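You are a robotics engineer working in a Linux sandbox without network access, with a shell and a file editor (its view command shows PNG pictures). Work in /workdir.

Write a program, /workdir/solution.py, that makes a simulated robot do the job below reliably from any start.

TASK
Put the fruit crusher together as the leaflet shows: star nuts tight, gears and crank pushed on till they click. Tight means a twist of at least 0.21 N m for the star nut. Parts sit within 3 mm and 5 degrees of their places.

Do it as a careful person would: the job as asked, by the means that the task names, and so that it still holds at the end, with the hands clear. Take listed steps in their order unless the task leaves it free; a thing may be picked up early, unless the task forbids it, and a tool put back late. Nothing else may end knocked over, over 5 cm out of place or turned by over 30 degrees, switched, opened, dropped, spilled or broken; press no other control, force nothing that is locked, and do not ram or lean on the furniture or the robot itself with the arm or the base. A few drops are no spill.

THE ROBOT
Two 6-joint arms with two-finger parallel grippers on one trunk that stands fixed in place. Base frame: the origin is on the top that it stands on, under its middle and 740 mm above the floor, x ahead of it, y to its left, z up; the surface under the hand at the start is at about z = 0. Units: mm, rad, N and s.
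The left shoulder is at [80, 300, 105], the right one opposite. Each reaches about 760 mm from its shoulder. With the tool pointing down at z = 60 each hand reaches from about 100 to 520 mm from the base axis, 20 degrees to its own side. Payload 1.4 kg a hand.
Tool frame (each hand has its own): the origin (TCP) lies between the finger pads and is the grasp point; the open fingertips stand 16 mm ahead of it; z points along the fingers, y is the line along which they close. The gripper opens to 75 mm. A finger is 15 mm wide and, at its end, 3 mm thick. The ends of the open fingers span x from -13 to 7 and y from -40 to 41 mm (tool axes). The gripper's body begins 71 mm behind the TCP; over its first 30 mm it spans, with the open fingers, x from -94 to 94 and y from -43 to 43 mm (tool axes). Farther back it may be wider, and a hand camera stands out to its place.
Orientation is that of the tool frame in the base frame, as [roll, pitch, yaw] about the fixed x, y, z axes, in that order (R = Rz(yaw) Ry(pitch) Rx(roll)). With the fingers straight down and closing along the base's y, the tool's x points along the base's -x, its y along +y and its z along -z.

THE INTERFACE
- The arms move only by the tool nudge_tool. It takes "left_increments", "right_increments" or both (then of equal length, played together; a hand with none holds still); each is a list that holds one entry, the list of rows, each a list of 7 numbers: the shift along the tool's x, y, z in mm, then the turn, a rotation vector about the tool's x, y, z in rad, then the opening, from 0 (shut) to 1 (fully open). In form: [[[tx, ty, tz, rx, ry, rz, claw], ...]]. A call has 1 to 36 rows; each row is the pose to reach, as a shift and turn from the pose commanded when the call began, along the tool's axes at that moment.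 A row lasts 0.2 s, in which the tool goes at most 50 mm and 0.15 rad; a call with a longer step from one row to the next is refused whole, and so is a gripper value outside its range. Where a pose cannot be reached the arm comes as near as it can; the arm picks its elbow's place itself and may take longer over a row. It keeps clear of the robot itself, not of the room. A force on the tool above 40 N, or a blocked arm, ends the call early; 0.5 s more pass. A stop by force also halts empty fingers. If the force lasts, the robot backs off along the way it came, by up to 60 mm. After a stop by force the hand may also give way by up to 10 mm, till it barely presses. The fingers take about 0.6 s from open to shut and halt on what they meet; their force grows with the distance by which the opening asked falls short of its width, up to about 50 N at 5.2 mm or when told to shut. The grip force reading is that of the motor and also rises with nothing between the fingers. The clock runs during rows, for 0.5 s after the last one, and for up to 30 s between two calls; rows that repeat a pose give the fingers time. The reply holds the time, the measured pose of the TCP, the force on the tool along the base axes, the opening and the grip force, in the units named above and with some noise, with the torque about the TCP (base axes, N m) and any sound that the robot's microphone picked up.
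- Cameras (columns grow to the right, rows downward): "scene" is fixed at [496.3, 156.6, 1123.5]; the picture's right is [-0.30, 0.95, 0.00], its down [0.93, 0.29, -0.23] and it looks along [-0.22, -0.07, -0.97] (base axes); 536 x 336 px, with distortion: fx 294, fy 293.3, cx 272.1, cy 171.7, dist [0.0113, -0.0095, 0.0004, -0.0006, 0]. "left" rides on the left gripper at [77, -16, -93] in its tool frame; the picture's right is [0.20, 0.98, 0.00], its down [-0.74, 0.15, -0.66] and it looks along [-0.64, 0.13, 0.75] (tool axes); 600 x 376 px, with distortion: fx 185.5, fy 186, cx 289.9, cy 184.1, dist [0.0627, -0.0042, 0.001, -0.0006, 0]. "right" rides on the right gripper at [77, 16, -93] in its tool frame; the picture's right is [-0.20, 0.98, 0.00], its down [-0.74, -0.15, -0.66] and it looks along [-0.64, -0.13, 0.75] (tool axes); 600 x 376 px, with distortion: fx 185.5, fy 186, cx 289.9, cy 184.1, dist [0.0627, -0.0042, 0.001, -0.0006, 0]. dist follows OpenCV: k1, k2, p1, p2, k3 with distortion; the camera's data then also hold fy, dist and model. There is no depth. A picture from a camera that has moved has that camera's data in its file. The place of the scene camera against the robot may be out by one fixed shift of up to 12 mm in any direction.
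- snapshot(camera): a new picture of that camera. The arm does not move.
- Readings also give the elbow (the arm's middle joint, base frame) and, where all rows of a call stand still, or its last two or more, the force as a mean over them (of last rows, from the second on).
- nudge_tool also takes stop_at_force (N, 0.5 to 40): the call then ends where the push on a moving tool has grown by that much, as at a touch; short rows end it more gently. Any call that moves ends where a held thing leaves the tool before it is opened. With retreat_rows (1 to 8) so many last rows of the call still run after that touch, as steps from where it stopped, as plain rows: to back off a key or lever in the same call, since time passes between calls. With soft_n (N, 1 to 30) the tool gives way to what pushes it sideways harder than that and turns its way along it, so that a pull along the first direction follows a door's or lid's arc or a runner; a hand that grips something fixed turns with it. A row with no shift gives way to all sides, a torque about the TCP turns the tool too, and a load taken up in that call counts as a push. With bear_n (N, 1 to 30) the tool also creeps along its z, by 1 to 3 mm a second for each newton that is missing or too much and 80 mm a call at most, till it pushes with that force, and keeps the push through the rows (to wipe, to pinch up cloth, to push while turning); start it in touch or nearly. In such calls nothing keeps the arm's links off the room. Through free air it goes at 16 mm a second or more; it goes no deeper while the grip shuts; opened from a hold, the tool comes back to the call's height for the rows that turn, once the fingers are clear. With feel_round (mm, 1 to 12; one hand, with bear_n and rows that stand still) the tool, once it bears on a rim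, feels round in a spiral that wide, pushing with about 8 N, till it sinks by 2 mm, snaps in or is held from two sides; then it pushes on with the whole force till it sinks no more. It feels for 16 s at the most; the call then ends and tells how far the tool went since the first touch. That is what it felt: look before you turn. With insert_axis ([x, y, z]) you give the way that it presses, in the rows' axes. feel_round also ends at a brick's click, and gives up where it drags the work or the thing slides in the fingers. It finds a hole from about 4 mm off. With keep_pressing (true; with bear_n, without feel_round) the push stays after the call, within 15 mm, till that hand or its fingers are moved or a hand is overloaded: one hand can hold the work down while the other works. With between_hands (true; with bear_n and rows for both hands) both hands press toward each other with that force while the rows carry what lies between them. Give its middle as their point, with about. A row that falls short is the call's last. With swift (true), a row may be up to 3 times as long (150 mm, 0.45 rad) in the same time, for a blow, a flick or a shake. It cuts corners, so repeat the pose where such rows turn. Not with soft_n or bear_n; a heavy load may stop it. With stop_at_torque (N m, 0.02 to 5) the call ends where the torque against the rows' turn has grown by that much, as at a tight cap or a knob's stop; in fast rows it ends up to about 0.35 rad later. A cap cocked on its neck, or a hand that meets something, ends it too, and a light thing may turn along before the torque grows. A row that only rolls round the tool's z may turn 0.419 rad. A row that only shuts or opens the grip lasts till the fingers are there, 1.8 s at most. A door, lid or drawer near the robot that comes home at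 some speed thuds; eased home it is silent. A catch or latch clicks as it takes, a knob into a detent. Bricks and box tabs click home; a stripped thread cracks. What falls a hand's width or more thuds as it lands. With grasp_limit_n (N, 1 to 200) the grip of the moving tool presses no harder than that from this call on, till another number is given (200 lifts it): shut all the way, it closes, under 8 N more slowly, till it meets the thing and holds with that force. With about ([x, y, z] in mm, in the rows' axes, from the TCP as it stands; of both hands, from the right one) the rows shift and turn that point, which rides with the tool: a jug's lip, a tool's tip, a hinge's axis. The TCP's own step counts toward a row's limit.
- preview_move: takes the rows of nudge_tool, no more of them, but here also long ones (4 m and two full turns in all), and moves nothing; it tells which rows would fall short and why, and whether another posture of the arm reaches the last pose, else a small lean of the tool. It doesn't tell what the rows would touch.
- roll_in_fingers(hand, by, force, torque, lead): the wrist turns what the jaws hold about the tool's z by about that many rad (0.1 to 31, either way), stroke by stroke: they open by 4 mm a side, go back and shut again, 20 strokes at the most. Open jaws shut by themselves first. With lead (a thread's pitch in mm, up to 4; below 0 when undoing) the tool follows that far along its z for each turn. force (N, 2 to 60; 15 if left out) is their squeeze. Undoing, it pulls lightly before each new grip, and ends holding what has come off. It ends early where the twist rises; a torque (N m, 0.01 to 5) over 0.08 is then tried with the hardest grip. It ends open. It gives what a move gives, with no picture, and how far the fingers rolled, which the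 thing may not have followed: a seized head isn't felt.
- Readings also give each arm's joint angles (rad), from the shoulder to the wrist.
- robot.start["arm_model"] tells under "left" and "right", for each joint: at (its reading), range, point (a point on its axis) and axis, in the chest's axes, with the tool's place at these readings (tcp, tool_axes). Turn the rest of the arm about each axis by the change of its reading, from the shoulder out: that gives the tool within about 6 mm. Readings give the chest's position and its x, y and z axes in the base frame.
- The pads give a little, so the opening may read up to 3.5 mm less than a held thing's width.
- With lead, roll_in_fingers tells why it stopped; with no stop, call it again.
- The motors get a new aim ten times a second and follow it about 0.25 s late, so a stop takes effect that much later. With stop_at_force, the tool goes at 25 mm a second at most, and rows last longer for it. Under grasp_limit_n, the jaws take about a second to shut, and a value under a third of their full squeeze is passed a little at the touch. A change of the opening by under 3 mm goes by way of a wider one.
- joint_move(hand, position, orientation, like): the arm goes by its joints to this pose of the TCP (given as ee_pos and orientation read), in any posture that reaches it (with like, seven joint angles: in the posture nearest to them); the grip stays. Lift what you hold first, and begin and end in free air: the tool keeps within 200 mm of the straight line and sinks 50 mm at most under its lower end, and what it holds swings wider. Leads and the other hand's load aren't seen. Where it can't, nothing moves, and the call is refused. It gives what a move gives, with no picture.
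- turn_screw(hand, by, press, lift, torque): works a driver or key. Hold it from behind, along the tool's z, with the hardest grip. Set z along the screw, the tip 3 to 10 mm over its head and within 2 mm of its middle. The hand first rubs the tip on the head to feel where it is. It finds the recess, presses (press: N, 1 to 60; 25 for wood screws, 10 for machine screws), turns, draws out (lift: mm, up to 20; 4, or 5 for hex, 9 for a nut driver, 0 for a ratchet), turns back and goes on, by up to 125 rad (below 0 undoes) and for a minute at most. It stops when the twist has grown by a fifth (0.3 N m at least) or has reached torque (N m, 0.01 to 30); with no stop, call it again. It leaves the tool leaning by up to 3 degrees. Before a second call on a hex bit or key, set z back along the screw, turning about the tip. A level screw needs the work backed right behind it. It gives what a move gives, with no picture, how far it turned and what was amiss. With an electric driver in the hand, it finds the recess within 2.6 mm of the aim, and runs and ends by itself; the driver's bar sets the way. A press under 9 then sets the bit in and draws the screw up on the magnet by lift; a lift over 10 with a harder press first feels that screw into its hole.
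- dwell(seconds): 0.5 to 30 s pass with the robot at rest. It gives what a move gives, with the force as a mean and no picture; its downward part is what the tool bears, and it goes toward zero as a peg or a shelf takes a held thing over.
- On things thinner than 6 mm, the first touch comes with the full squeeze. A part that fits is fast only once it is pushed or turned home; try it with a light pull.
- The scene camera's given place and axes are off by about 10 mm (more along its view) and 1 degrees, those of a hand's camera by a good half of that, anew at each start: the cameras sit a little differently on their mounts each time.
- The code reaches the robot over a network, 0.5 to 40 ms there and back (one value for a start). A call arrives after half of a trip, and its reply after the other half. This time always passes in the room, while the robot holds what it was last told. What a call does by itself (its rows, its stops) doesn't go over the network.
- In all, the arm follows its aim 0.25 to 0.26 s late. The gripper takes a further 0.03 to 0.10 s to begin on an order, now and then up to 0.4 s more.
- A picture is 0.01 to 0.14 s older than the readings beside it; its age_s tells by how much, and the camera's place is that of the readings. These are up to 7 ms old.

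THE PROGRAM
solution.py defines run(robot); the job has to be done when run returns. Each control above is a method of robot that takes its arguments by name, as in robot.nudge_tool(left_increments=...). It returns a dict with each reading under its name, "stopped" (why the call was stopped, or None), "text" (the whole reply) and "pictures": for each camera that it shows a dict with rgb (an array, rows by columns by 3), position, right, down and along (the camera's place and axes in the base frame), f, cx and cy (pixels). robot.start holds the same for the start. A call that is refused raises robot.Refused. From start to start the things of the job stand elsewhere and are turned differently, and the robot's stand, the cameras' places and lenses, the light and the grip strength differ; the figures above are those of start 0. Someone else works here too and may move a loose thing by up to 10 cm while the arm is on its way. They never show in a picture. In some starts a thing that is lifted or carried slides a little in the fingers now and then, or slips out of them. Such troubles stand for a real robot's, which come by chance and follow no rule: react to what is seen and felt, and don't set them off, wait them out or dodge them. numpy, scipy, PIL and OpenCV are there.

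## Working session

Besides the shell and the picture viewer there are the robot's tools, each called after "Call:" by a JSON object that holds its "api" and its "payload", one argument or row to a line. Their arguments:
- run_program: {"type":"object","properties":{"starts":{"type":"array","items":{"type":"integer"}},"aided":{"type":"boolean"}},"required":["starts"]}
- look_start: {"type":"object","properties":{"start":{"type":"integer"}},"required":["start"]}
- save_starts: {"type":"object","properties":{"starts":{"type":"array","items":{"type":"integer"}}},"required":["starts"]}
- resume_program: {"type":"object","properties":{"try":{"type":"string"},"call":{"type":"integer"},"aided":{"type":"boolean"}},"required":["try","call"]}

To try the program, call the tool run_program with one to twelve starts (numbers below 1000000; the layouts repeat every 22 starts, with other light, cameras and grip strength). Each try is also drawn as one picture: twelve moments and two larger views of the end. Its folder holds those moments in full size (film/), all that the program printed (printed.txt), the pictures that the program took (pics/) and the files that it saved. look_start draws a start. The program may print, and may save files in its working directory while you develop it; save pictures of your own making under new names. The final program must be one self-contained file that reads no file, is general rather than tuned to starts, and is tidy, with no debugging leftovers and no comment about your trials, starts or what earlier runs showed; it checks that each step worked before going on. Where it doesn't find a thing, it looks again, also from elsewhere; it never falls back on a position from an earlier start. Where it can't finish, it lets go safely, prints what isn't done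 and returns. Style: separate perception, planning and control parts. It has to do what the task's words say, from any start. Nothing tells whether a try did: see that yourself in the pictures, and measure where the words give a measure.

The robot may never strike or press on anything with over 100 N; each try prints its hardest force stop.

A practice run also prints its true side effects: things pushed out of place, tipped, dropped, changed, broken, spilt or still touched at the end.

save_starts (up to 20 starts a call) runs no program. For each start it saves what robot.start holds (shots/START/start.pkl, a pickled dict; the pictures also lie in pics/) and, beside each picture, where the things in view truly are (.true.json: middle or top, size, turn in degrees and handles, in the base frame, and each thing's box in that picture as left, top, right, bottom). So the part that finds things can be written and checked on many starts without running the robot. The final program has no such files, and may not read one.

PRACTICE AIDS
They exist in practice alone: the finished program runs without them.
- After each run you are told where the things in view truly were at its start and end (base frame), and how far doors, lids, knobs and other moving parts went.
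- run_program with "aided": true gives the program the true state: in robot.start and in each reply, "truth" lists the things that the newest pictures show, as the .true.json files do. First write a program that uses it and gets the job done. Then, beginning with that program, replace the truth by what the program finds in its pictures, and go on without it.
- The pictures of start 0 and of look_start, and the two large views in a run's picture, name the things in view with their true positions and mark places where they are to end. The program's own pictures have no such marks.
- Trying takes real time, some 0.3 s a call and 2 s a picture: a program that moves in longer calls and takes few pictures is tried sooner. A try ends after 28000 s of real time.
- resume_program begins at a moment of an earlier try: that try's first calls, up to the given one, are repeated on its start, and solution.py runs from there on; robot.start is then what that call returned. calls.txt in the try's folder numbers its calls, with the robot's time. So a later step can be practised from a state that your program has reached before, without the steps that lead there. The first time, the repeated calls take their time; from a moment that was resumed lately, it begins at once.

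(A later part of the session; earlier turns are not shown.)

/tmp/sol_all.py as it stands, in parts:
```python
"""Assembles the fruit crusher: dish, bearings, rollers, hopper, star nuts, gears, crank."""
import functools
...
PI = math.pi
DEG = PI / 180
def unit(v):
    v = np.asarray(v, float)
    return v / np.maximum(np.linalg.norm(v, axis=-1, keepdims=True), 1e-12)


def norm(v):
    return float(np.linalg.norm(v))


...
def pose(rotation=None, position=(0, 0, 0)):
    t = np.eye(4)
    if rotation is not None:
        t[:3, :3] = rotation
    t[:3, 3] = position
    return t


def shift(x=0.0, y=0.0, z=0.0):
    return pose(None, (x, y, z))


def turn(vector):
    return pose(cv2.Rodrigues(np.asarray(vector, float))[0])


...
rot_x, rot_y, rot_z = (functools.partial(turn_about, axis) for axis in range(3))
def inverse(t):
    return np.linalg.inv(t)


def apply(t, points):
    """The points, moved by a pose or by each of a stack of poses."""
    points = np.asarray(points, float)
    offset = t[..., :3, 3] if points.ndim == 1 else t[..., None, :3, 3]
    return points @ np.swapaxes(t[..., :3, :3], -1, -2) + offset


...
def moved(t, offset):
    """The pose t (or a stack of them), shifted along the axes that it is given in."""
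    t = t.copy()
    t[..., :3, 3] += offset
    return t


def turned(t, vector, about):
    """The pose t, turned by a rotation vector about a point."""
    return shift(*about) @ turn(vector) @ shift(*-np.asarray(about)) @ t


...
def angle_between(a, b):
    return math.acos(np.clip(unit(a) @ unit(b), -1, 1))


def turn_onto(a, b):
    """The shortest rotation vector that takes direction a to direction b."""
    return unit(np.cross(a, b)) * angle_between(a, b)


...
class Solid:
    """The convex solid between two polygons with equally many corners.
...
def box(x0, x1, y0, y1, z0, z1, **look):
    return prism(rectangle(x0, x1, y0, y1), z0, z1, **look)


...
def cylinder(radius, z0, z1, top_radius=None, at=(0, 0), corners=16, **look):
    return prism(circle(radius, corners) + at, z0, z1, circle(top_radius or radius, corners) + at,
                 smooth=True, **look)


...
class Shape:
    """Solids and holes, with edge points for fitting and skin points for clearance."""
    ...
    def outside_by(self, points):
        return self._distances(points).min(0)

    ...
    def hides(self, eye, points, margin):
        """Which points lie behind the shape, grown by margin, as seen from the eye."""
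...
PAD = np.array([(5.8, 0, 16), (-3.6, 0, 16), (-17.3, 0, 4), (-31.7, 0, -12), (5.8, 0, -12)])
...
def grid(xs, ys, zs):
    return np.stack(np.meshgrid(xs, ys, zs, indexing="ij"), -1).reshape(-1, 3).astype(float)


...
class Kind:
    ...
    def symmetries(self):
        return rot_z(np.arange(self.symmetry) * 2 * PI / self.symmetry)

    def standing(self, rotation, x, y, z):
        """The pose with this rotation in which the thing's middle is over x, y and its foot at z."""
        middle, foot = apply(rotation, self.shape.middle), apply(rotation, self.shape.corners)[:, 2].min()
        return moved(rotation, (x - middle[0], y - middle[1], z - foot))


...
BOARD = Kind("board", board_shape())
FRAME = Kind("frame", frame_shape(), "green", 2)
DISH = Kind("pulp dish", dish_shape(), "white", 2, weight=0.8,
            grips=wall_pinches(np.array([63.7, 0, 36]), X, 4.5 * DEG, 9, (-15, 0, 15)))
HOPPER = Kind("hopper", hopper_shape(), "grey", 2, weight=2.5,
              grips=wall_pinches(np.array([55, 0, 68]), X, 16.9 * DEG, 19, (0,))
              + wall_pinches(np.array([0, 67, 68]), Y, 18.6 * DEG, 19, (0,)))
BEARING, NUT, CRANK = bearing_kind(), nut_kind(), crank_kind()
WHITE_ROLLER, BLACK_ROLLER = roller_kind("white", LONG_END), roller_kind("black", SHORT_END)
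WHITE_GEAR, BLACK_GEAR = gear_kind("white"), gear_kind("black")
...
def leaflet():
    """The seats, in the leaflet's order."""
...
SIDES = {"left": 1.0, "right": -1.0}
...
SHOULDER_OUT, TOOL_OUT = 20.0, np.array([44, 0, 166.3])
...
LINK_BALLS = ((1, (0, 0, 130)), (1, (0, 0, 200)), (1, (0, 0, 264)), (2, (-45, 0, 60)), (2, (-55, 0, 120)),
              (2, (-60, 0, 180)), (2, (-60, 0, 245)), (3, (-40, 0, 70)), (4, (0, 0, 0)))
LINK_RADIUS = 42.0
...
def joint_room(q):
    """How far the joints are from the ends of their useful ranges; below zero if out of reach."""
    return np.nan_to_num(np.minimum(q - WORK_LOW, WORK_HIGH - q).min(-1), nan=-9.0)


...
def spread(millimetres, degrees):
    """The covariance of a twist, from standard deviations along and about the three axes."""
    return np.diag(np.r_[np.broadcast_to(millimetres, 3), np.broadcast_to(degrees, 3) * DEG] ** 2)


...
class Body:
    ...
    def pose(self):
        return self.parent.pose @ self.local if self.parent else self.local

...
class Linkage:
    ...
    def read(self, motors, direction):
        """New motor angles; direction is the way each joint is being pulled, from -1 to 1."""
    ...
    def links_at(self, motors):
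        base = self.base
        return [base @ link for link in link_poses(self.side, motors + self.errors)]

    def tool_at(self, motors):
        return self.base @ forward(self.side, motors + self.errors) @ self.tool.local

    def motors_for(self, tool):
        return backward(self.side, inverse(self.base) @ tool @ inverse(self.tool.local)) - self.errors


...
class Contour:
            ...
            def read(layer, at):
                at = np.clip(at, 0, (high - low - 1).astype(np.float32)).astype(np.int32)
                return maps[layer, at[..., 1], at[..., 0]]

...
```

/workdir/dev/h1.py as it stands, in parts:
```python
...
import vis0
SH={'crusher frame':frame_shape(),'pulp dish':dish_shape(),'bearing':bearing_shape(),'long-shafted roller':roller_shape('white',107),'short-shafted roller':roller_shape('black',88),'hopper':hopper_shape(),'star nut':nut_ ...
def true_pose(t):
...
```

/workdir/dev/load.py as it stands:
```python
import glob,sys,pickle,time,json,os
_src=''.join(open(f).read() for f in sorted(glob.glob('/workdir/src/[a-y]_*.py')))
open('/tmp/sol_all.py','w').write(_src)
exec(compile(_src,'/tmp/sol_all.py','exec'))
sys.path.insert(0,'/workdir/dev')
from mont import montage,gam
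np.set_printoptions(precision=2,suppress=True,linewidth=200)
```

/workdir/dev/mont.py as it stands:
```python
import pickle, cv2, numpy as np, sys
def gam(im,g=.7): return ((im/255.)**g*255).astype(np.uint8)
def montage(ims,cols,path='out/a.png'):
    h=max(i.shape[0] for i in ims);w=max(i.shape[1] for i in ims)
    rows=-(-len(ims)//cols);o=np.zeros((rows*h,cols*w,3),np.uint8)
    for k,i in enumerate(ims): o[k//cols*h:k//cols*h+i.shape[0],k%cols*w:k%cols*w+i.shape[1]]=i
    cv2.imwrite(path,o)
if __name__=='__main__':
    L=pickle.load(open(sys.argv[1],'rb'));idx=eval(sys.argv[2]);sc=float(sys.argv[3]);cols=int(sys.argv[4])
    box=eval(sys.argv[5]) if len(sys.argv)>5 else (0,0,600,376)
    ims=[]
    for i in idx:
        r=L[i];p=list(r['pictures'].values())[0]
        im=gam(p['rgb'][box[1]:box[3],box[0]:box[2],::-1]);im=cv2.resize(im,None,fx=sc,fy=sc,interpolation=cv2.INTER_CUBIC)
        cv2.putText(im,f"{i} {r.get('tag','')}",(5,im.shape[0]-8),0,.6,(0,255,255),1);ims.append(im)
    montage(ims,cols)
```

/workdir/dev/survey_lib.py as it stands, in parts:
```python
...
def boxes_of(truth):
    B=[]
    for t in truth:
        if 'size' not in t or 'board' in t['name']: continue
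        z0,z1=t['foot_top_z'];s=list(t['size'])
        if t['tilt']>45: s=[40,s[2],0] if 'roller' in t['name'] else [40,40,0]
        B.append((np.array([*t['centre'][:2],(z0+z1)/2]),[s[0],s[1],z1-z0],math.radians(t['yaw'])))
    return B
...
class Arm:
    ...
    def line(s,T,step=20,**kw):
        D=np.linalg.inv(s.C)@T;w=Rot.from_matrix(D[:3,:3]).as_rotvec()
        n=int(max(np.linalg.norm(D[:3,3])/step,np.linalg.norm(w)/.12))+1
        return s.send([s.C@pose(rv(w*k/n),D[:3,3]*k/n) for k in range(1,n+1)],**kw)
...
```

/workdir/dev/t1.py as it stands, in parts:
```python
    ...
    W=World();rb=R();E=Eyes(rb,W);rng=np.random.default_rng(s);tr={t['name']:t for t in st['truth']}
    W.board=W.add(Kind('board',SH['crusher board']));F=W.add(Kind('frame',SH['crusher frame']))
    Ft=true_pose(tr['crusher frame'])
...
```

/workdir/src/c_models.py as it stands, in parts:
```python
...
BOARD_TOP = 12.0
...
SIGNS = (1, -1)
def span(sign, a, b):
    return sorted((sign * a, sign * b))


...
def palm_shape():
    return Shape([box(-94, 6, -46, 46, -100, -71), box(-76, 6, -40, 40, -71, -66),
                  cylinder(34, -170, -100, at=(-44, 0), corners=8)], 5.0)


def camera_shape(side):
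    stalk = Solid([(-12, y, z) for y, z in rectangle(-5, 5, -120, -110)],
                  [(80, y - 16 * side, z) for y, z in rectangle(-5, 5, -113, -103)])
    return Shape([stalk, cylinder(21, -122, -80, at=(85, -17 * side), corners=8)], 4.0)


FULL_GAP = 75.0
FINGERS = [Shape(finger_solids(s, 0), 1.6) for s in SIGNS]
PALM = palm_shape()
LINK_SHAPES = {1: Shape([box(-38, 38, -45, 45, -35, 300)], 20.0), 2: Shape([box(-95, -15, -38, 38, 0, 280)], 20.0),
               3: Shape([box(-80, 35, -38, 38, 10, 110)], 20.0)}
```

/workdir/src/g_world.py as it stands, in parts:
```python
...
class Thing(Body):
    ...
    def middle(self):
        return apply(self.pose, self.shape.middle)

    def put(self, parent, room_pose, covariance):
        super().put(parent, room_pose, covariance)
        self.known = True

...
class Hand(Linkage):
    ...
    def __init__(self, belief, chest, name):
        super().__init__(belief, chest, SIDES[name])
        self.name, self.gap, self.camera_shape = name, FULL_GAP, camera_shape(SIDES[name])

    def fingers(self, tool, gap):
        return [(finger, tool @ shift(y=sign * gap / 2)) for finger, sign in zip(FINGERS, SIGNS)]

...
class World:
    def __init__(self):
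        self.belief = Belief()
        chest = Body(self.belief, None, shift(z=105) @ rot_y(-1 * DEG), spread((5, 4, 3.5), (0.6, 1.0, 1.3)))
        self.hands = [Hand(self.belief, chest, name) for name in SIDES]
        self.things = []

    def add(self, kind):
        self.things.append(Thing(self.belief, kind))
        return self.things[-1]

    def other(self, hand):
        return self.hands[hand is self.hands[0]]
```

```bash
cd /workdir; cat > src/k_space.py <<'E'
# ======================================================================
# Planning I: clearance and routes through free air
# ======================================================================

class Setback(Exception):
    """A step did not go as planned; the message says what was seen or felt."""


FAR = 30.0
STAND = Shape([cylinder(48, 0, 900, corners=8),
               Solid(grid((-400, -60), (-500, 600), 0)[[0, 1, 3, 2]], grid((-500, -340), (-500, 600), 700)[[0, 1, 3, 2]])]
              + [solid for s in SIGNS for solid in (cylinder(48, 0, 150, at=(60, 300 * s), corners=8),
                                                    box(22, 98, *span(s, 195, 405), 0, 24))], 50.0)
HAND_HULL = np.vstack([PALM.corners, grid((-76, 6), (-48, 48), -60.7), PAD + 20 * Y, PAD - 20 * Y])


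@functools.cache
def hand_skin(shape, fine):
    """Points on a part of the hand; the fine ones lie closest at the fingertips."""
    if not fine:
        return shape.skin(20)
    points = shape.skin(12)
    return np.vstack([points[points[:, 2] < -15], shape.skin(4)[shape.skin(4)[:, 2] > -15]]) if shape in FINGERS else points


class Space:
    """What a hand has to keep clear of."""

    def __init__(self, world, hand, ignore=(), other_arm=True):
        self.world, self.hand = world, hand
        bodies = [(thing.shape, thing.pose) for thing in world.things
                  if thing.known and thing not in ignore and thing.parent is not hand.tool and thing is not world.board]
        bodies += [(STAND, np.eye(4)), (BLOCK, world.board.pose)]
        bodies += world.other(hand).bodies() if other_arm else []
        self.bodies = [(shape, inverse(placed), apply(placed, shape.corners)) for shape, placed in bodies]
        self.on_board = inverse(world.board.pose)

    def height(self, points):
        """How high points are over the board or, beside it, over the table."""
        beside = (np.abs(apply(self.on_board, points)[..., :2]) - self.world.board.shape.high[:2]).max(-1)
        return points[..., 2] - np.clip(BOARD_TOP - beside, 0, BOARD_TOP)

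    def distances(self, points, far=FAR):
        """From each point to the nearest body, as far as far."""
        flat = points.reshape(-1, 3)
        result, low, high = np.full(len(flat), far), flat.min(0) - far, flat.max(0) + far
        for shape, back, corners in self.bodies:
            if (corners.max(0) > low).all() and (corners.min(0) < high).all():
                local = apply(back, flat)
                near = np.flatnonzero(((local > shape.low - far) & (local < shape.high + far)).all(1))
                if len(near):
                    result[near] = np.minimum(result[near], shape.outside_by(local[near]))
        return result.reshape(points.shape[:-1])

    def clearance(self, motors, gap, held=None, fine=False):
        """For a stack of joint angles, how far arm, hand and what it holds are from the bodies and from the floor."""
        hand = self.hand
        parts = hand.fingers(np.eye(4), gap) + [(PALM, np.eye(4)), (hand.camera_shape, np.eye(4))]
        skin = [apply(placed, hand_skin(shape, fine)) for shape, placed in parts]
        skin += [apply(held.local, held.shape.skin(15))] if held else []
        links = hand.links_at(motors)
        points = apply(links[5] @ shift(*TOOL_OUT) @ hand.tool.local, np.vstack(skin))
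        balls = np.stack([apply(links[link], middle) for link, middle in LINK_BALLS], 1)
        nearest = np.minimum(self.distances(points), LINK_SHAPES[1].outside_by(
            apply(inverse(links[1]), points).reshape(-1, 3)).reshape(points.shape[:-1])).min(1)
        nearest = np.minimum(nearest, self.distances(balls, FAR + LINK_RADIUS).min(1) - LINK_RADIUS)
        return nearest, np.minimum(self.height(points).min(1), self.height(balls).min(1) - LINK_RADIUS)

    def free(self, motors, gap, held=None, fine=False):
        return np.minimum(*self.clearance(motors, gap, held, fine))

    def route(self, start, goal, held=None):
        """Joint angles to pass through from start to goal, keeping well clear but near those two."""
        hand, rng = self.hand, np.random.default_rng(1)
        ends = np.array([start, goal])
        tips, margins = hand.tool_at(ends)[:, :3, 3], self.free(ends, hand.gap, held) - 2

        @functools.cache
        def passable(a, b):
            path = np.linspace(stops[a], stops[b], int(sweep(stops[a], stops[b]) / 25) + 3)
            away = np.linalg.norm(hand.tool_at(path)[:, None, :3, 3] - tips, axis=2)
            needed = np.minimum((margins + 0.2 * away).min(1), 20)
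            return all((self.free(path[k::3], hand.gap, held) > needed[k::3]).all() for k in (1, 2, 0))

        def raised(motors):
            lifted = [hand.motors_for(moved(hand.tool_at(motors), height * Z)) for height in (40, 90, 150)]
            lifted += [motors - angle * np.eye(6)[1] for angle in (0.15, 0.35, 0.6)]
            return [motors] + [q for q in lifted if joint_room(q) > -0.02]

        firsts, lasts = raised(start), raised(goal)
        detours = [(start + goal) / 2 * [1, 0, 0, 0, 0, 1] + [0, -0.2, 1.3, 1.2, PI / 2, 0]
                   + k / 30 * rng.normal(0, [0.7, 0.3, 0.3, 0.2, 0.4, 0.6]) for k in range(30)]
        stops = firsts + lasts + [q for q in detours if joint_room(q) > 0]
        ups, downs = range(len(firsts)), range(len(firsts), len(firsts) + len(lasts))
        ways = [(0, a, b, downs[0]) for a in ups for b in downs]
        ways += [(0, a, k, b, downs[0]) for a in ups for b in downs for k in range(downs[-1] + 1, len(stops))]
        spans = sweep(np.array(stops)[:, None], np.array(stops))
        for way in sorted(ways, key=lambda way: spans[way[:-1], way[1:]].sum() + 150 * len(set(way))):
            legs = [(a, b) for a, b in zip(way, way[1:]) if a != b]
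            if all(passable(*leg) for leg in sorted(legs, key=lambda leg: spans[leg])):
                return [stops[b] for _, b in legs]
        raise Setback(f"no free way for the {hand.name} arm")


def sweep(a, b):
    """Roughly how far the hand's parts travel between two sets of joint angles."""
    return np.linalg.norm((b - a) * [480, 520, 430, 260, 190, 130], axis=-1)


def awkwardness(motors):
    """A cost for postures near the joints' ends, with a folded wrist, or far stretched; infinite if out of reach."""
    room = joint_room(motors)
    cost = (8 * np.maximum(0.2 - room, 0) + 3 * np.maximum(np.abs(motors[..., 4] - PI / 2) - 0.9, 0)
            + 0.1 * np.abs(motors[..., 5]) + np.maximum(1.0 - motors[..., 2], 0))
    return np.where(room > 0.05, cost, np.inf)
E
cat > src/l_plans.py <<'E'
# ======================================================================
# Planning II: which hand takes a part, how, and where it is put down on the way
# ======================================================================

BACK_OFF, LIFT, HOVER = 35.0, 30.0, 5.0
PICK_PLAY, DROP_PLAY = 7.0, 3.0
HOP_COST = 3.0


class Station:
    """Equivalent poses in which a part is taken or left, and what each grip of each hand costs there.

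    The costs start as cheap guesses; the full check is made only for those that a plan relies on.
    """

    def __init__(self, spaces, kind, poses, extra=0.0, way_out=LIFT * Z, taking=False, seat=None):
        self.spaces, self.kind, self.poses, self.way_out, self.taking, self.seat = spaces, kind, poses, way_out, taking, seat
        self.tools = poses[:, None] @ np.array([grip.tool for grip in kind.grips])
        self.costs = np.array([self.guess(space) for space in spaces]) + np.reshape(extra, (-1, 1))
        if seat:
            self.costs[..., [not grip.mounts for grip in kind.grips]] = np.inf
        self.checked = np.zeros(self.costs.shape, bool)

    def guess(self, space):
        hand = space.hand
        costs = np.maximum(awkwardness(hand.motors_for(self.tools)),
                           awkwardness(hand.motors_for(moved(self.tools, self.way_out))))
        tools = self.tools[np.isfinite(costs)]
        lowest = space.height(apply(tools, np.vstack([HAND_HULL, hand.camera_shape.corners[8::2]]))).min(-1)
        costs[np.isfinite(costs)] += np.where(lowest > -3, 0.5 * (1 + tools[:, 2, 2]), np.inf)
        return costs

    def check(self, arm, variant, grip):
        space, tool, width = self.spaces[arm], self.tools[variant, grip], self.kind.grips[grip].width
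        backing = space.hand.motors_for(np.array([tool @ shift(z=-back) for back in (0, 12, BACK_OFF)]))
        carrying = space.hand.motors_for(np.array([moved(tool, self.way_out * k) for k in (0.3, 0.6, 1)]))
        cost = np.inf
        if joint_room(np.vstack([backing, carrying])).min() > 0.03:
            beside, above = space.clearance(backing, width + 2 * (PICK_PLAY if self.taking else DROP_PLAY), fine=True)
            if beside.min() > 0.3 and above.min() > 1.0:
                beside = min(beside.min(), space.clearance(carrying, width, fine=True)[0].min())
                if beside > 0.3:
                    cost = 4 * max(1 - beside / 9, 0) ** 2 + 1.5 * max(1 - above.min() / 6, 0) ** 2
        self.costs[arm, variant, grip] += cost
        self.checked[arm, variant, grip] = True


@dataclass
class Hop:
    """One carry: the hand takes the part at source with the grip and leaves it at target."""
    hand: Hand
    grip: Grip
    source: np.ndarray
    target: np.ndarray
    final: bool
    cost: float


def cheapest_chain(kind, first, rests, last, most_hops):
    """The cheapest carries from first to last by way of rests, as (cost, [(from, to, arm, grip)])."""
    grip_costs = np.array([grip.cost for grip in kind.grips]) + HOP_COST
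    takes, leaves = [first] + [take for _, take in rests], [leave for leave, _ in rests] + [last]
    taking = np.array([(s.costs.min(1) + grip_costs).ravel() for s in takes])
    leaving = np.array([s.costs.min(1).ravel() for s in leaves])
    reached, history, best = np.r_[0, np.full(len(rests), np.inf)], [], (np.inf, [])
    for _ in range(most_hops):
        holding = reached[:, None] + taking
        arriving = holding.min(0) + leaving
        history.append((holding.argmin(0), arriving.argmin(1)))
        if arriving[-1].min() < best[0]:
            chain, to = [], len(rests)
            for sources, holds in reversed(history):
                chain.insert(0, (takes[sources[holds[to]]], leaves[to], *divmod(holds[to], len(kind.grips))))
                to = sources[holds[to]] - 1
            best = arriving[-1].min(), chain
        reached = np.r_[np.inf, arriving[:-1].min(1)]
    return best


def checked_chain(kind, first, rests, last, most_hops):
    """The first carry of the cheapest chain that stands the full check, or None."""
    for _ in range(1500):
        cost, chain = cheapest_chain(kind, first, rests, last, most_hops)
        if not chain:
            return None
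        uses = [(station, arm, station.costs[arm, :, grip].argmin(), grip)
                for source, target, arm, grip in chain for station in (source, target)]
        doubtful = [use for use in uses if not use[0].checked[use[1:]]]
        if not doubtful:
            (source, arm, start, grip), (target, _, end, _) = uses[:2]
            return Hop(source.spaces[arm].hand, kind.grips[grip], source.poses[start], target.poses[end], target is last, cost)
        doubtful[0][0].check(*doubtful[0][1:])
    return None


class Planner:
    def __init__(self, world):
        self.world = world

    def seat_station(self, spaces, seat):
        kind, frame = seat.kind, self.world.frame.pose
        poses, extra = frame @ seat.local @ kind.symmetries, 0.0
        if kind is DISH:
            leans = np.array([6, 8, 11])
            poses = np.array([turned(p, -lean * DEG * p[:3, 1], apply(p, (kind.shape.low[0] + 3, 0, 0)))
                              for p in poses for lean in leans])
            extra = np.tile(leans / 5, 2)
        return Station(spaces, kind, poses, extra, frame[:3, :3] @ seat.outward * (seat.travel + HOVER), seat=seat)

    def free_spots(self, space, part):
        """Places on the board with room around them: near the part, and near some within easy reach."""
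        board, reach = self.world.board, part.shape.radius
        half = board.shape.high[:2] - max(0.8 * reach, 35)
        spots = apply(board.pose, grid(np.linspace(-half[0], half[0], 14), np.linspace(-half[1], half[1], 38), 15))
        room = space.distances(spots, 150.0) - reach
        wishes = [part.middle[:2], (430, 0), (400, 220), (400, -220), (260, 380), (260, -380)]
        picks = {np.argmin(np.linalg.norm(spots[:, :2] - wish, axis=1) + 6 * np.maximum(55 - room, 0)) for wish in wishes}
        return [spots[k, :2] for k in sorted(picks) if room[k] > 12]

    def rest_stations(self, spaces, part):
        """Pairs of stations, for leaving the part on the board and for taking it up again."""
        kind, pairs = part.kind, []
        rests = kind.rests[:2] if kind is NUT and part.pose[2, 2] < -0.5 else kind.rests[:1]
        tilts = [0.0] + [sign * kind.teeter * share for share in (0.5, 1) for sign in SIGNS if kind.teeter]
        for spot, rest in itertools.product(self.free_spots(spaces[0], part), rests):
            yaws = np.arange(0, 2 * PI / (kind.symmetry if rest[2, 2] > 0.9 else 1) - 0.01, PI / 6)
            for yaw in yaws:
                leans = [(abs(t), turn(t * axis) @ rest) for t in tilts for axis in ((X, Y) if t else (X,))]
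                poses = np.array([kind.standing(rot_z(yaw) @ lean, *spot, BOARD_TOP) for _, lean in leans])
                extra = np.repeat([5 * tilt for tilt, _ in leans], kind.symmetry) + norm(spot - part.middle[:2]) / 600
                pairs.append((Station(spaces, kind, (poses[:, None] @ kind.symmetries).reshape(-1, 4, 4), extra),
                              Station(spaces, kind, poses[0] @ kind.symmetries, 0.2, taking=True)))
        return pairs

    def next_hop(self, part, seat):
        """The first carry on the part's way to its seat."""
        kind = part.kind
        spaces = [Space(self.world, hand, ignore=[part], other_arm=False) for hand in self.world.hands]
        first, last = Station(spaces, kind, part.pose @ kind.symmetries, taking=True), self.seat_station(spaces, seat)
        hop = checked_chain(kind, first, [], last, 1)
        if not hop or hop.cost > 3 * HOP_COST:
            hop = checked_chain(kind, first, self.rest_stations(spaces, part), last, 4) or hop
        if not hop:
            raise Setback(f"no way to take the {kind.name} to its seat")
        return hop


def view_for(space, point, distances, lowest=35 * DEG, toward=None, through=None):
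    """Joint angles from which the hand's camera sees the point beside its fingers, with little travel.

    toward is a preferred direction from the point to the camera; the sight line may pass through one thing.
    """
    hand, rng = space.hand, np.random.default_rng(2)
    count = 4000
    outward = unit(rng.normal(size=(count, 3)) * [1, 1, 0]) 
    height = rng.uniform(math.sin(lowest), 1, (count, 1))
    outward = outward * np.sqrt(1 - height ** 2) + height * Z
    distance = rng.uniform(*distances, count)
    right = unit(np.cross(rng.normal(size=(count, 3)), outward))
    cameras = np.tile(np.eye(4), (count, 1, 1))
    cameras[:, :3] = np.stack([right, np.cross(right, outward), -outward, point + outward * distance[:, None]], -1)
    cameras = cameras @ rot_x(-rng.uniform(0.3, 0.5, count))
    motors = hand.motors_for(cameras @ inverse(hand.camera.local))
    costs = awkwardness(motors) + sweep(hand.motors, motors) / 500 + (distance - distances[0]) / 60
    if toward is not None:
        costs = costs + 3 * np.arccos(outward @ unit(toward))
    blinds = [thing for thing in space.world.things if thing.known and thing is not through and thing.parent is not hand.tool]
    for k in np.argsort(np.nan_to_num(costs, nan=np.inf))[:min(np.isfinite(costs).sum(), 150)]:
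        ends = np.array([cameras[k, :3, 3], point + 12 * outward[k]])
        hidden = any(thing.shape.hides(*np.split(apply(inverse(thing.pose), ends).ravel(), 2)[:1],
                                       apply(inverse(thing.pose), ends[1:]), 3.0)[0] for thing in blinds)
        if not hidden and space.free(motors[k][None], hand.gap, hand.held)[0] > 22:
            return motors[k]
    return None
E
python - <<'E'
s=open('/workdir/src/l_plans.py').read()
s=s.replace('''        ends = np.array([cameras[k, :3, 3], point + 12 * outward[k]])
        hidden = any(thing.shape.hides(*np.split(apply(inverse(thing.pose), ends).ravel(), 2)[:1],
                                       apply(inverse(thing.pose), ends[1:]), 3.0)[0] for thing in blinds)
''','''        line = np.array([cameras[k, :3, 3], point + 12 * outward[k]])
        hidden = any(shape.hides(apply(back, line[0]), apply(back, line[1:]), 3.0)[0] for shape, back in blinds)
''').replace('''    blinds = [thing for thing in space.world.things if thing.known and thing is not through and thing.parent is not hand.tool]
''','''    blinds = [(thing.shape, inverse(thing.pose)) for thing in space.world.things if thing.known and thing is not through]
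    blinds += [(shape, inverse(placed)) for shape, placed in space.world.other(hand).bodies()]
''').replace("[1, 1, 0]) \n","[1, 1, 0])\n")
open('/workdir/src/l_plans.py','w').write(s)
s=open('/workdir/src/g_world.py').read()
s=s.replace('''        self.name, self.gap, self.camera_shape = name, FULL_GAP, camera_shape(SIDES[name])
''','''        self.name, self.camera_shape = name, camera_shape(SIDES[name])
        self.gap, self.held = FULL_GAP, None
''').replace('''        self.things = []
''','''        self.things = []
        self.board, self.frame = self.add(BOARD), self.add(FRAME)
''')
open('/workdir/src/g_world.py','w').write(s)
s=open('/workdir/src/c_models.py').read()
s=s.replace('''PALM = palm_shape()''','''PALM = palm_shape()
BLOCK = Shape([box(92, 118, 337, 363, 0, 14)], 3.0)''')
open('/workdir/src/c_models.py','w').write(s)
E
cd dev; export OMP_NUM_THREADS=1 OPENBLAS_NUM_THREADS=1; cat > worlds.py <<'E'
# worlds from truth files, for planner tests
from load import *
KN={'pulp dish':DISH,'bearing':BEARING,'long-shafted roller':WHITE_ROLLER,'short-shafted roller':BLACK_ROLLER,'hopper':HOPPER,'star nut':NUT,'white gear':WHITE_GEAR,'black gear':BLACK_GEAR,'crank':CRANK}
def pose_from_truth(t,rng=np.random.default_rng(0)):
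    n=t['name'];k=KN[n];c=t['centre'];yaw=t['yaw']*DEG;tilt=t['tilt']
    R=rot_z(yaw)
    if 'roller' in n: R=R@rot_x(-PI/2)
    elif n in('pulp dish','hopper'): R=R@rot_z(-PI/2)
    elif n=='crank': R=R@(rot_y(14*DEG) if tilt<45 else rot_x(PI/2))
    elif n=='bearing' and tilt>45: R=R@(rot_y(PI/2) if t['foot_top_z'][1]-t['foot_top_z'][0]<21 else rot_x(PI/2))
    elif n=='star nut': R=R@rot_x(tilt*DEG)
    elif 'gear' in n: R=rot_y(tilt*DEG*(1 if c[0]>330 else -1))@R
    return moved(R,np.array(c)-apply(R,k.shape.middle))
def world_of(truth,start=None):
    W=World();tr={t['name']:t for t in truth};Fy=tr['crusher frame']['centre'][1]
    W.board.put(None,shift(330,Fy+10,12),spread(1,.1));W.frame.put(None,shift(290,Fy,12),spread(1,.1));parts=[]
    for t in truth:
        if t['name'] in KN:
            p=W.add(KN[t['name']]);p.put(None,pose_from_truth(t),spread(1,1));parts.append(p)
    for h in W.hands: h.read(np.array([-.5,-.3,1.6,1.3,1.57,0]),np.zeros(6));h.foot.parent.local=shift(z=105)
    return W,parts
def truth_of(s): return json.load(open(f'/workdir/shots/{s}/pics/000_scene.true.json'))['things']
E
cat > p1.py <<'E'
from worlds import *
import collections
for s in map(int,sys.argv[1:]):
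    W,parts=world_of(truth_of(s));P=Planner(W);out=[]
    for seat in leaflet():
        c=[p for p in parts if p.kind is seat.kind]
        if c: part=c[0];parts.remove(part)
        else:
            part=W.add(seat.kind);part.put(None,W.frame.pose@seat.local,spread(1,1));continue
        t0=time.process_time();o=seat.name.split()[-1][:4]+':'
        for k in range(5):
            try: hop=P.next_hop(part,seat)
            except Setback as e: o+='FAIL';break
            ta,tb=hop.source@hop.grip.tool,hop.target@hop.grip.tool
            o+=f"{hop.hand.name[0]}{hop.cost:.1f}({angle_between(ta[:3,2],-Z)/DEG:.0f},{angle_between(tb[:3,2],-Z)/DEG:.0f})"
            if hop.final: break
            rest=min(((angle_between(r[2,:3],(hop.target@S)[2,:3]),i,j) for i,r in enumerate(part.kind.rests) for j,S in enumerate(part.kind.symmetries)))
            T=hop.target@part.kind.symmetries[rest[2]];R=turn(turn_onto(T[:3,:3]@part.kind.rests[rest[1]][2,:3],Z))@pose(T[:3,:3])
            part.put(None,part.kind.standing(R,*apply(T,part.shape.middle)[:2],12),spread(1,1))
        part.put(None,W.frame.pose@seat.local,spread(1,1));out.append(o+f"[{time.process_time()-t0:.1f}]")
    print(s,' '.join(out),flush=True)
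E
timeout 550 python p1.py 0 1 2 3
```

```text
0 dish:r7.0(30,31)[0.2] bear:r6.4(30,30)[0.1] bear:FAIL[0.4] bear:r6.3(8,8)[0.1] bear:FAIL[0.6] roll:l4.1(0,10)[0.1] roll:FAIL[2.5] hopp:r3.8(22,22)[0.0] nut:FAIL[0.3] nut:l5.1(23,23)[0.3] gear:l5.3(24,40)[0.1] gear:l5.2(37,52)[0.2] cran:FAIL[0.4]
1 dish:r6.8(16,16)[0.1] bear:r6.1(15,15)[0.1] bear:r6.8(30,30)[0.2] bear:r5.9(8,8)[0.1] bear:l6.8(23,23)[0.1] roll:l4.2(15,15)[0.1] roll:FAIL[3.2] hopp:r3.8(24,24)[0.0] nut:l4.0(15,15)[0.3] nut:l7.0(23,23)[0.2] gear:l4.2(16,47)[0.1] gear:l9.8(20,45)l4.9(30,60)[0.4] cran:FAIL[0.4]
2 dish:r6.9(30,31)[0.1] bear:FAIL[0.3] bear:r10.3(0,0)l6.2(23,23)[1.3] bear:r6.3(23,23)[0.1] bear:FAIL[0.4] roll:l4.0(0,10)[0.1] roll:FAIL[1.6] hopp:l4.2(35,35)[0.0] nut:l3.7(23,23)[0.3] nut:l4.2(15,15)[0.1] gear:l4.5(45,47)[0.0] gear:l5.4(13,47)[0.1] cran:FAIL[0.3]
3 dish:r6.9(30,31)[0.1] bear:r7.8(30,30)[0.1] bear:r6.6(38,38)[0.1] bear:FAIL[0.2] bear:l6.7(8,8)[0.1] roll:l4.0(0,10)[0.0] roll:FAIL[2.1] hopp:r3.7(22,22)[0.0] nut:l3.8(15,15)[0.3] nut:l15.9(38,40)l9.0(40,43)l4.2(23,23)[2.0] gear:l6.2(23,68)[0.3] gear:l5.3(38,52)[0.2] cran:FAIL[0.2]
```

```bash
cd /workdir/dev; export OMP_NUM_THREADS=1 OPENBLAS_NUM_THREADS=1; cat > p2.py <<'E'
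from worlds import *
def explain(st,label):
    n=0;res={}
    for a,v,g in zip(*np.nonzero(np.isfinite(st.costs))):
        sp=st.spaces[a];tool=st.tools[v,g];w=st.kind.grips[g].width
        b=sp.hand.motors_for(np.array([tool@shift(z=-k) for k in (0,12,35)]));c=sp.hand.motors_for(np.array([moved(tool,st.way_out*k) for k in (.3,.6,1)]))
        room=joint_room(np.vstack([b,c])).min()
        if room<.03: continue
        be,ab=sp.clearance(b,w+2*(7 if st.taking else 3),fine=True);ca=sp.clearance(c,w,fine=True)[0]
        res[a,v,g]=(min(be.min(),ab.min(),ca.min()),be,ab,ca,angle_between(tool[:3,2],-Z)/DEG)
    print(label,'guess ok',np.isfinite(st.costs).sum(),'room ok',len(res),'clear',sum(r[0]>.5 for r in res.values()),'grips',sorted({(int(k[0]),int(k[2])) for k,r in res.items() if r[0]>.5})[:30])
    for k,r in sorted(res.items(),key=lambda kv:-kv[1][0])[:3]: print('   ',list(map(int,k)),*r[1:])
s=int(sys.argv[1]);W,parts=world_of(truth_of(s));P=Planner(W)
for i,seat in enumerate(leaflet()):
    c=[p for p in parts if p.kind is seat.kind]
    if not c: continue
    part=c[0];parts.remove(part)
    if str(i) in sys.argv[2:]:
        sp=[Space(W,h,[part],False) for h in W.hands];print(i,seat.name,part.middle)
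        explain(Station(sp,part.kind,part.pose@part.kind.symmetries,taking=True),'take');explain(P.seat_station(sp,seat),'seat')
    part.put(None,W.frame.pose@seat.local,spread(1,1))
E
python p2.py 0 0 2 4 6 8 12
```

```text
0 pulp dish [ 250. -140.   30.]
take guess ok 44 room ok 44 clear 25 grips [(0, 20), (1, 0), (1, 1), (1, 2), (1, 3), (1, 4), (1, 7), (1, 8), (1, 9), (1, 10), (1, 11), (1, 12), (1, 13), (1, 14), (1, 17), (1, 18), (1, 19), (1, 20), (1, 21), (1, 22), (1, 23), (1, 24), (1, 28), (1, 29)]
    [1, 1, 1] [20.79 23.89 30.  ] [21.59 33.15 55.3 ] [21.08 24.92 29.05] 15.645607903087646
    [1, 1, 11] [18.91 20.12 23.84] [21.59 33.15 55.3 ] [21.97 25.17 29.59] 15.645607903087646
    [1, 0, 3] [17.82 18.69 23.51] [21.78 33.34 55.49] [22.8  24.5  25.77] 15.645607903087646
seat guess ok 67 room ok 67 clear 55 grips [(0, 0), (0, 1), (0, 8), (0, 9), (0, 10), (0, 11), (0, 18), (0, 19), (0, 20), (0, 21), (0, 28), (0, 29), (1, 0), (1, 1), (1, 8), (1, 9), (1, 10), (1, 11), (1, 18), (1, 19), (1, 20), (1, 21), (1, 28), (1, 29)]
    [0, 2, 11] [ 9.9  13.82 21.02] [52.03 63.54 85.62] [20.17 24.04 29.7 ] 16.318072370575663
    [0, 2, 21] [ 9.9  12.05 11.3 ] [52.03 63.54 85.62] [19.01 24.04 30.  ] 16.318072370575663
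    [0, 5, 8] [ 9.9  12.05 11.3 ] [52.03 63.54 85.62] [19.01 24.04 30.  ] 16.318072370575663
2 bearing [429. -25.  29.]
take guess ok 24 room ok 24 clear 0 grips []
    [1, 0, 3] [-4.54 -3.92 -3.45] [ 4.74 15.83 37.08] [-4.59 -4.43 -4.63] 22.500000000000004
    [1, 1, 22] [-4.54 -3.92 -3.45] [ 4.74 15.83 37.08] [-4.59 -4.43 -4.63] 22.500000000000004
    [1, 0, 4] [-4.31 -4.77 -2.34] [ 4.99 16.58 38.8 ] [-4.03 -3.79 -2.59] 14.999999999999995
seat guess ok 68 room ok 68 clear 43 grips [(0, 0), (0, 1), (0, 2), (0, 3), (0, 4), (0, 5), (0, 6), (0, 10), (0, 15), (0, 19), (0, 20), (0, 21), (0, 22), (0, 23), (0, 24), (0, 25), (0, 30), (0, 31), (0, 32), (0, 33), (0, 34), (1, 0), (1, 1), (1, 2), (1, 3), (1, 4), (1, 7), (1, 8), (1, 9), (1, 10)]
    [0, 0, 3] [5.35 5.35 5.35] [ 73.74  84.83 106.08] [2.7  2.7  9.74] 22.500000000000004
    [0, 0, 4] [5.35 5.35 5.35] [ 73.99  85.58 107.8 ] [2.7  2.7  9.99] 14.999999999999995
    [0, 1, 21] [5.35 5.35 5.35] [ 73.99  85.58 107.8 ] [2.7  2.7  9.99] 14.999999999999995
4 bearing [434.  63.  29.]
take guess ok 54 room ok 54 clear 0 grips []
    [0, 0, 7] [-0.06  7.45 14.21] [ 6.83 18.73 41.53] [ 5.45 13.14 13.23] 7.500000000000013
    [0, 1, 18] [-0.06  7.45 14.21] [ 6.83 18.73 41.53] [ 5.45 13.14 13.23] 7.500000000000013
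    [0, 0, 6] [-2.8   0.35  7.66] [ 5.5 17.5 40.5] [0.35 3.5  8.33] 0.0
seat guess ok 70 room ok 70 clear 46 grips [(0, 0), (0, 1), (0, 2), (0, 3), (0, 4), (0, 7), (0, 8), (0, 9), (0, 10), (0, 15), (0, 16), (0, 17), (0, 18), (0, 21), (0, 22), (0, 23), (0, 24), (0, 25), (0, 30), (0, 31), (0, 32), (0, 33), (0, 34), (1, 0), (1, 1), (1, 2), (1, 3), (1, 4), (1, 5), (1, 6)]
    [0, 0, 3] [5.35 5.35 5.35] [ 73.74  84.83 106.08] [2.7  2.7  9.74] 22.500000000000004
    [0, 0, 4] [5.35 5.35 5.35] [ 73.99  85.58 107.8 ] [2.7  2.7  9.99] 14.999999999999995
    [0, 1, 21] [5.35 5.35 5.35] [ 73.99  85.58 107.8 ] [2.7  2.7  9.99] 14.999999999999995
6 black roller [299. 199.  32.]
take guess ok 167 room ok 162 clear 64 grips [(0, 3), (0, 4), (0, 5), (0, 6), (0, 10), (0, 11), (0, 12), (0, 13), (0, 17), (0, 18), (0, 19), (0, 20), (0, 24), (0, 25), (0, 26), (0, 27)]
    [0, 18, 11] [25.71 28.82 30.  ] [13.15 24.74 46.96] [25.71 29.84 30.  ] 14.999999999999995
    [0, 18, 4] [30. 30. 30.] [12.82 24.42 46.63] [30. 30. 30.] 14.999999999999995
    [0, 18, 12] [30. 30. 30.] [12.77 23.16 43.08] [30. 30. 30.] 29.99999999999999
seat guess ok 179 room ok 169 clear 0 grips []
    [0, 15, 12] [-0.45  2.98  7.29] [62.89 71.89 89.14] [ 5.08 11.7  17.97] 41.40962210927087
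    [1, 15, 1] [-0.45  2.39  7.29] [62.89 71.89 89.14] [ 5.08 11.7  17.29] 41.40962210927087
    [0, 15, 11] [-0.54  4.12  7.99] [63.22 73.26 92.5 ] [ 5.73 12.07 17.47] 33.2259422032876
8 star nut [211. 461.  12.]
take guess ok 28 room ok 28 clear 1 grips [(0, 41)]
    [0, 4, 41] [26.1  26.08 25.67] [ 0.89 17.21 36.8 ] [27.13 28.06 29.18] 31.59697942010935
    [0, 1, 33] [30. 30. 30.] [-0.42  2.24 18.73] [30. 30. 30.] 36.079938719504625
    [0, 0, 12] [24.55 24.51 24.1 ] [-0.89  8.13 30.41] [25.93 27.2  28.74] 45.07846816689916
seat guess ok 124 room ok 114 clear 28 grips [(0, 0), (0, 1), (0, 2), (0, 3), (0, 5), (0, 7), (0, 8), (0, 17), (0, 18), (0, 20), (0, 22), (0, 23), (0, 24), (0, 25), (1, 0), (1, 1), (1, 2), (1, 3), (1, 4), (1, 7), (1, 8), (1, 17), (1, 18), (1, 21), (1, 22), (1, 23), (1, 24), (1, 25)]
    [0, 0, 17] [ 6.01 12.8  10.29] [112.31 123.9  146.12] [ 9.99  9.99 11.01] 14.999999999999995
    [0, 3, 8] [ 6.01 12.8  10.29] [112.31 123.9  146.12] [ 9.99  9.99 11.01] 14.999999999999995
    [1, 0, 17] [ 6.01 12.8  10.19] [112.31 123.9  146.12] [ 9.99  9.99 11.01] 14.999999999999995
12 crank [459. 420.  38.]
take guess ok 3 room ok 3 clear 3 grips [(0, 30), (0, 31), (0, 32)]
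    [0, 0, 30] [15.13 14.96 22.65] [10.29 20.37 39.7 ] [17.65 21.19 21.79] 32.828108481107755
    [0, 0, 31] [17.28 16.81 27.6 ] [10.01 19.25 36.96] [20.02 22.52 26.7 ] 39.6652025967654
    [0, 0, 32] [18.86 19.19 30.  ] [ 9.3  17.53 33.31] [22.23 25.52 30.  ] 46.67761088358345
seat guess ok 0 room ok 0 clear 0 grips []
```

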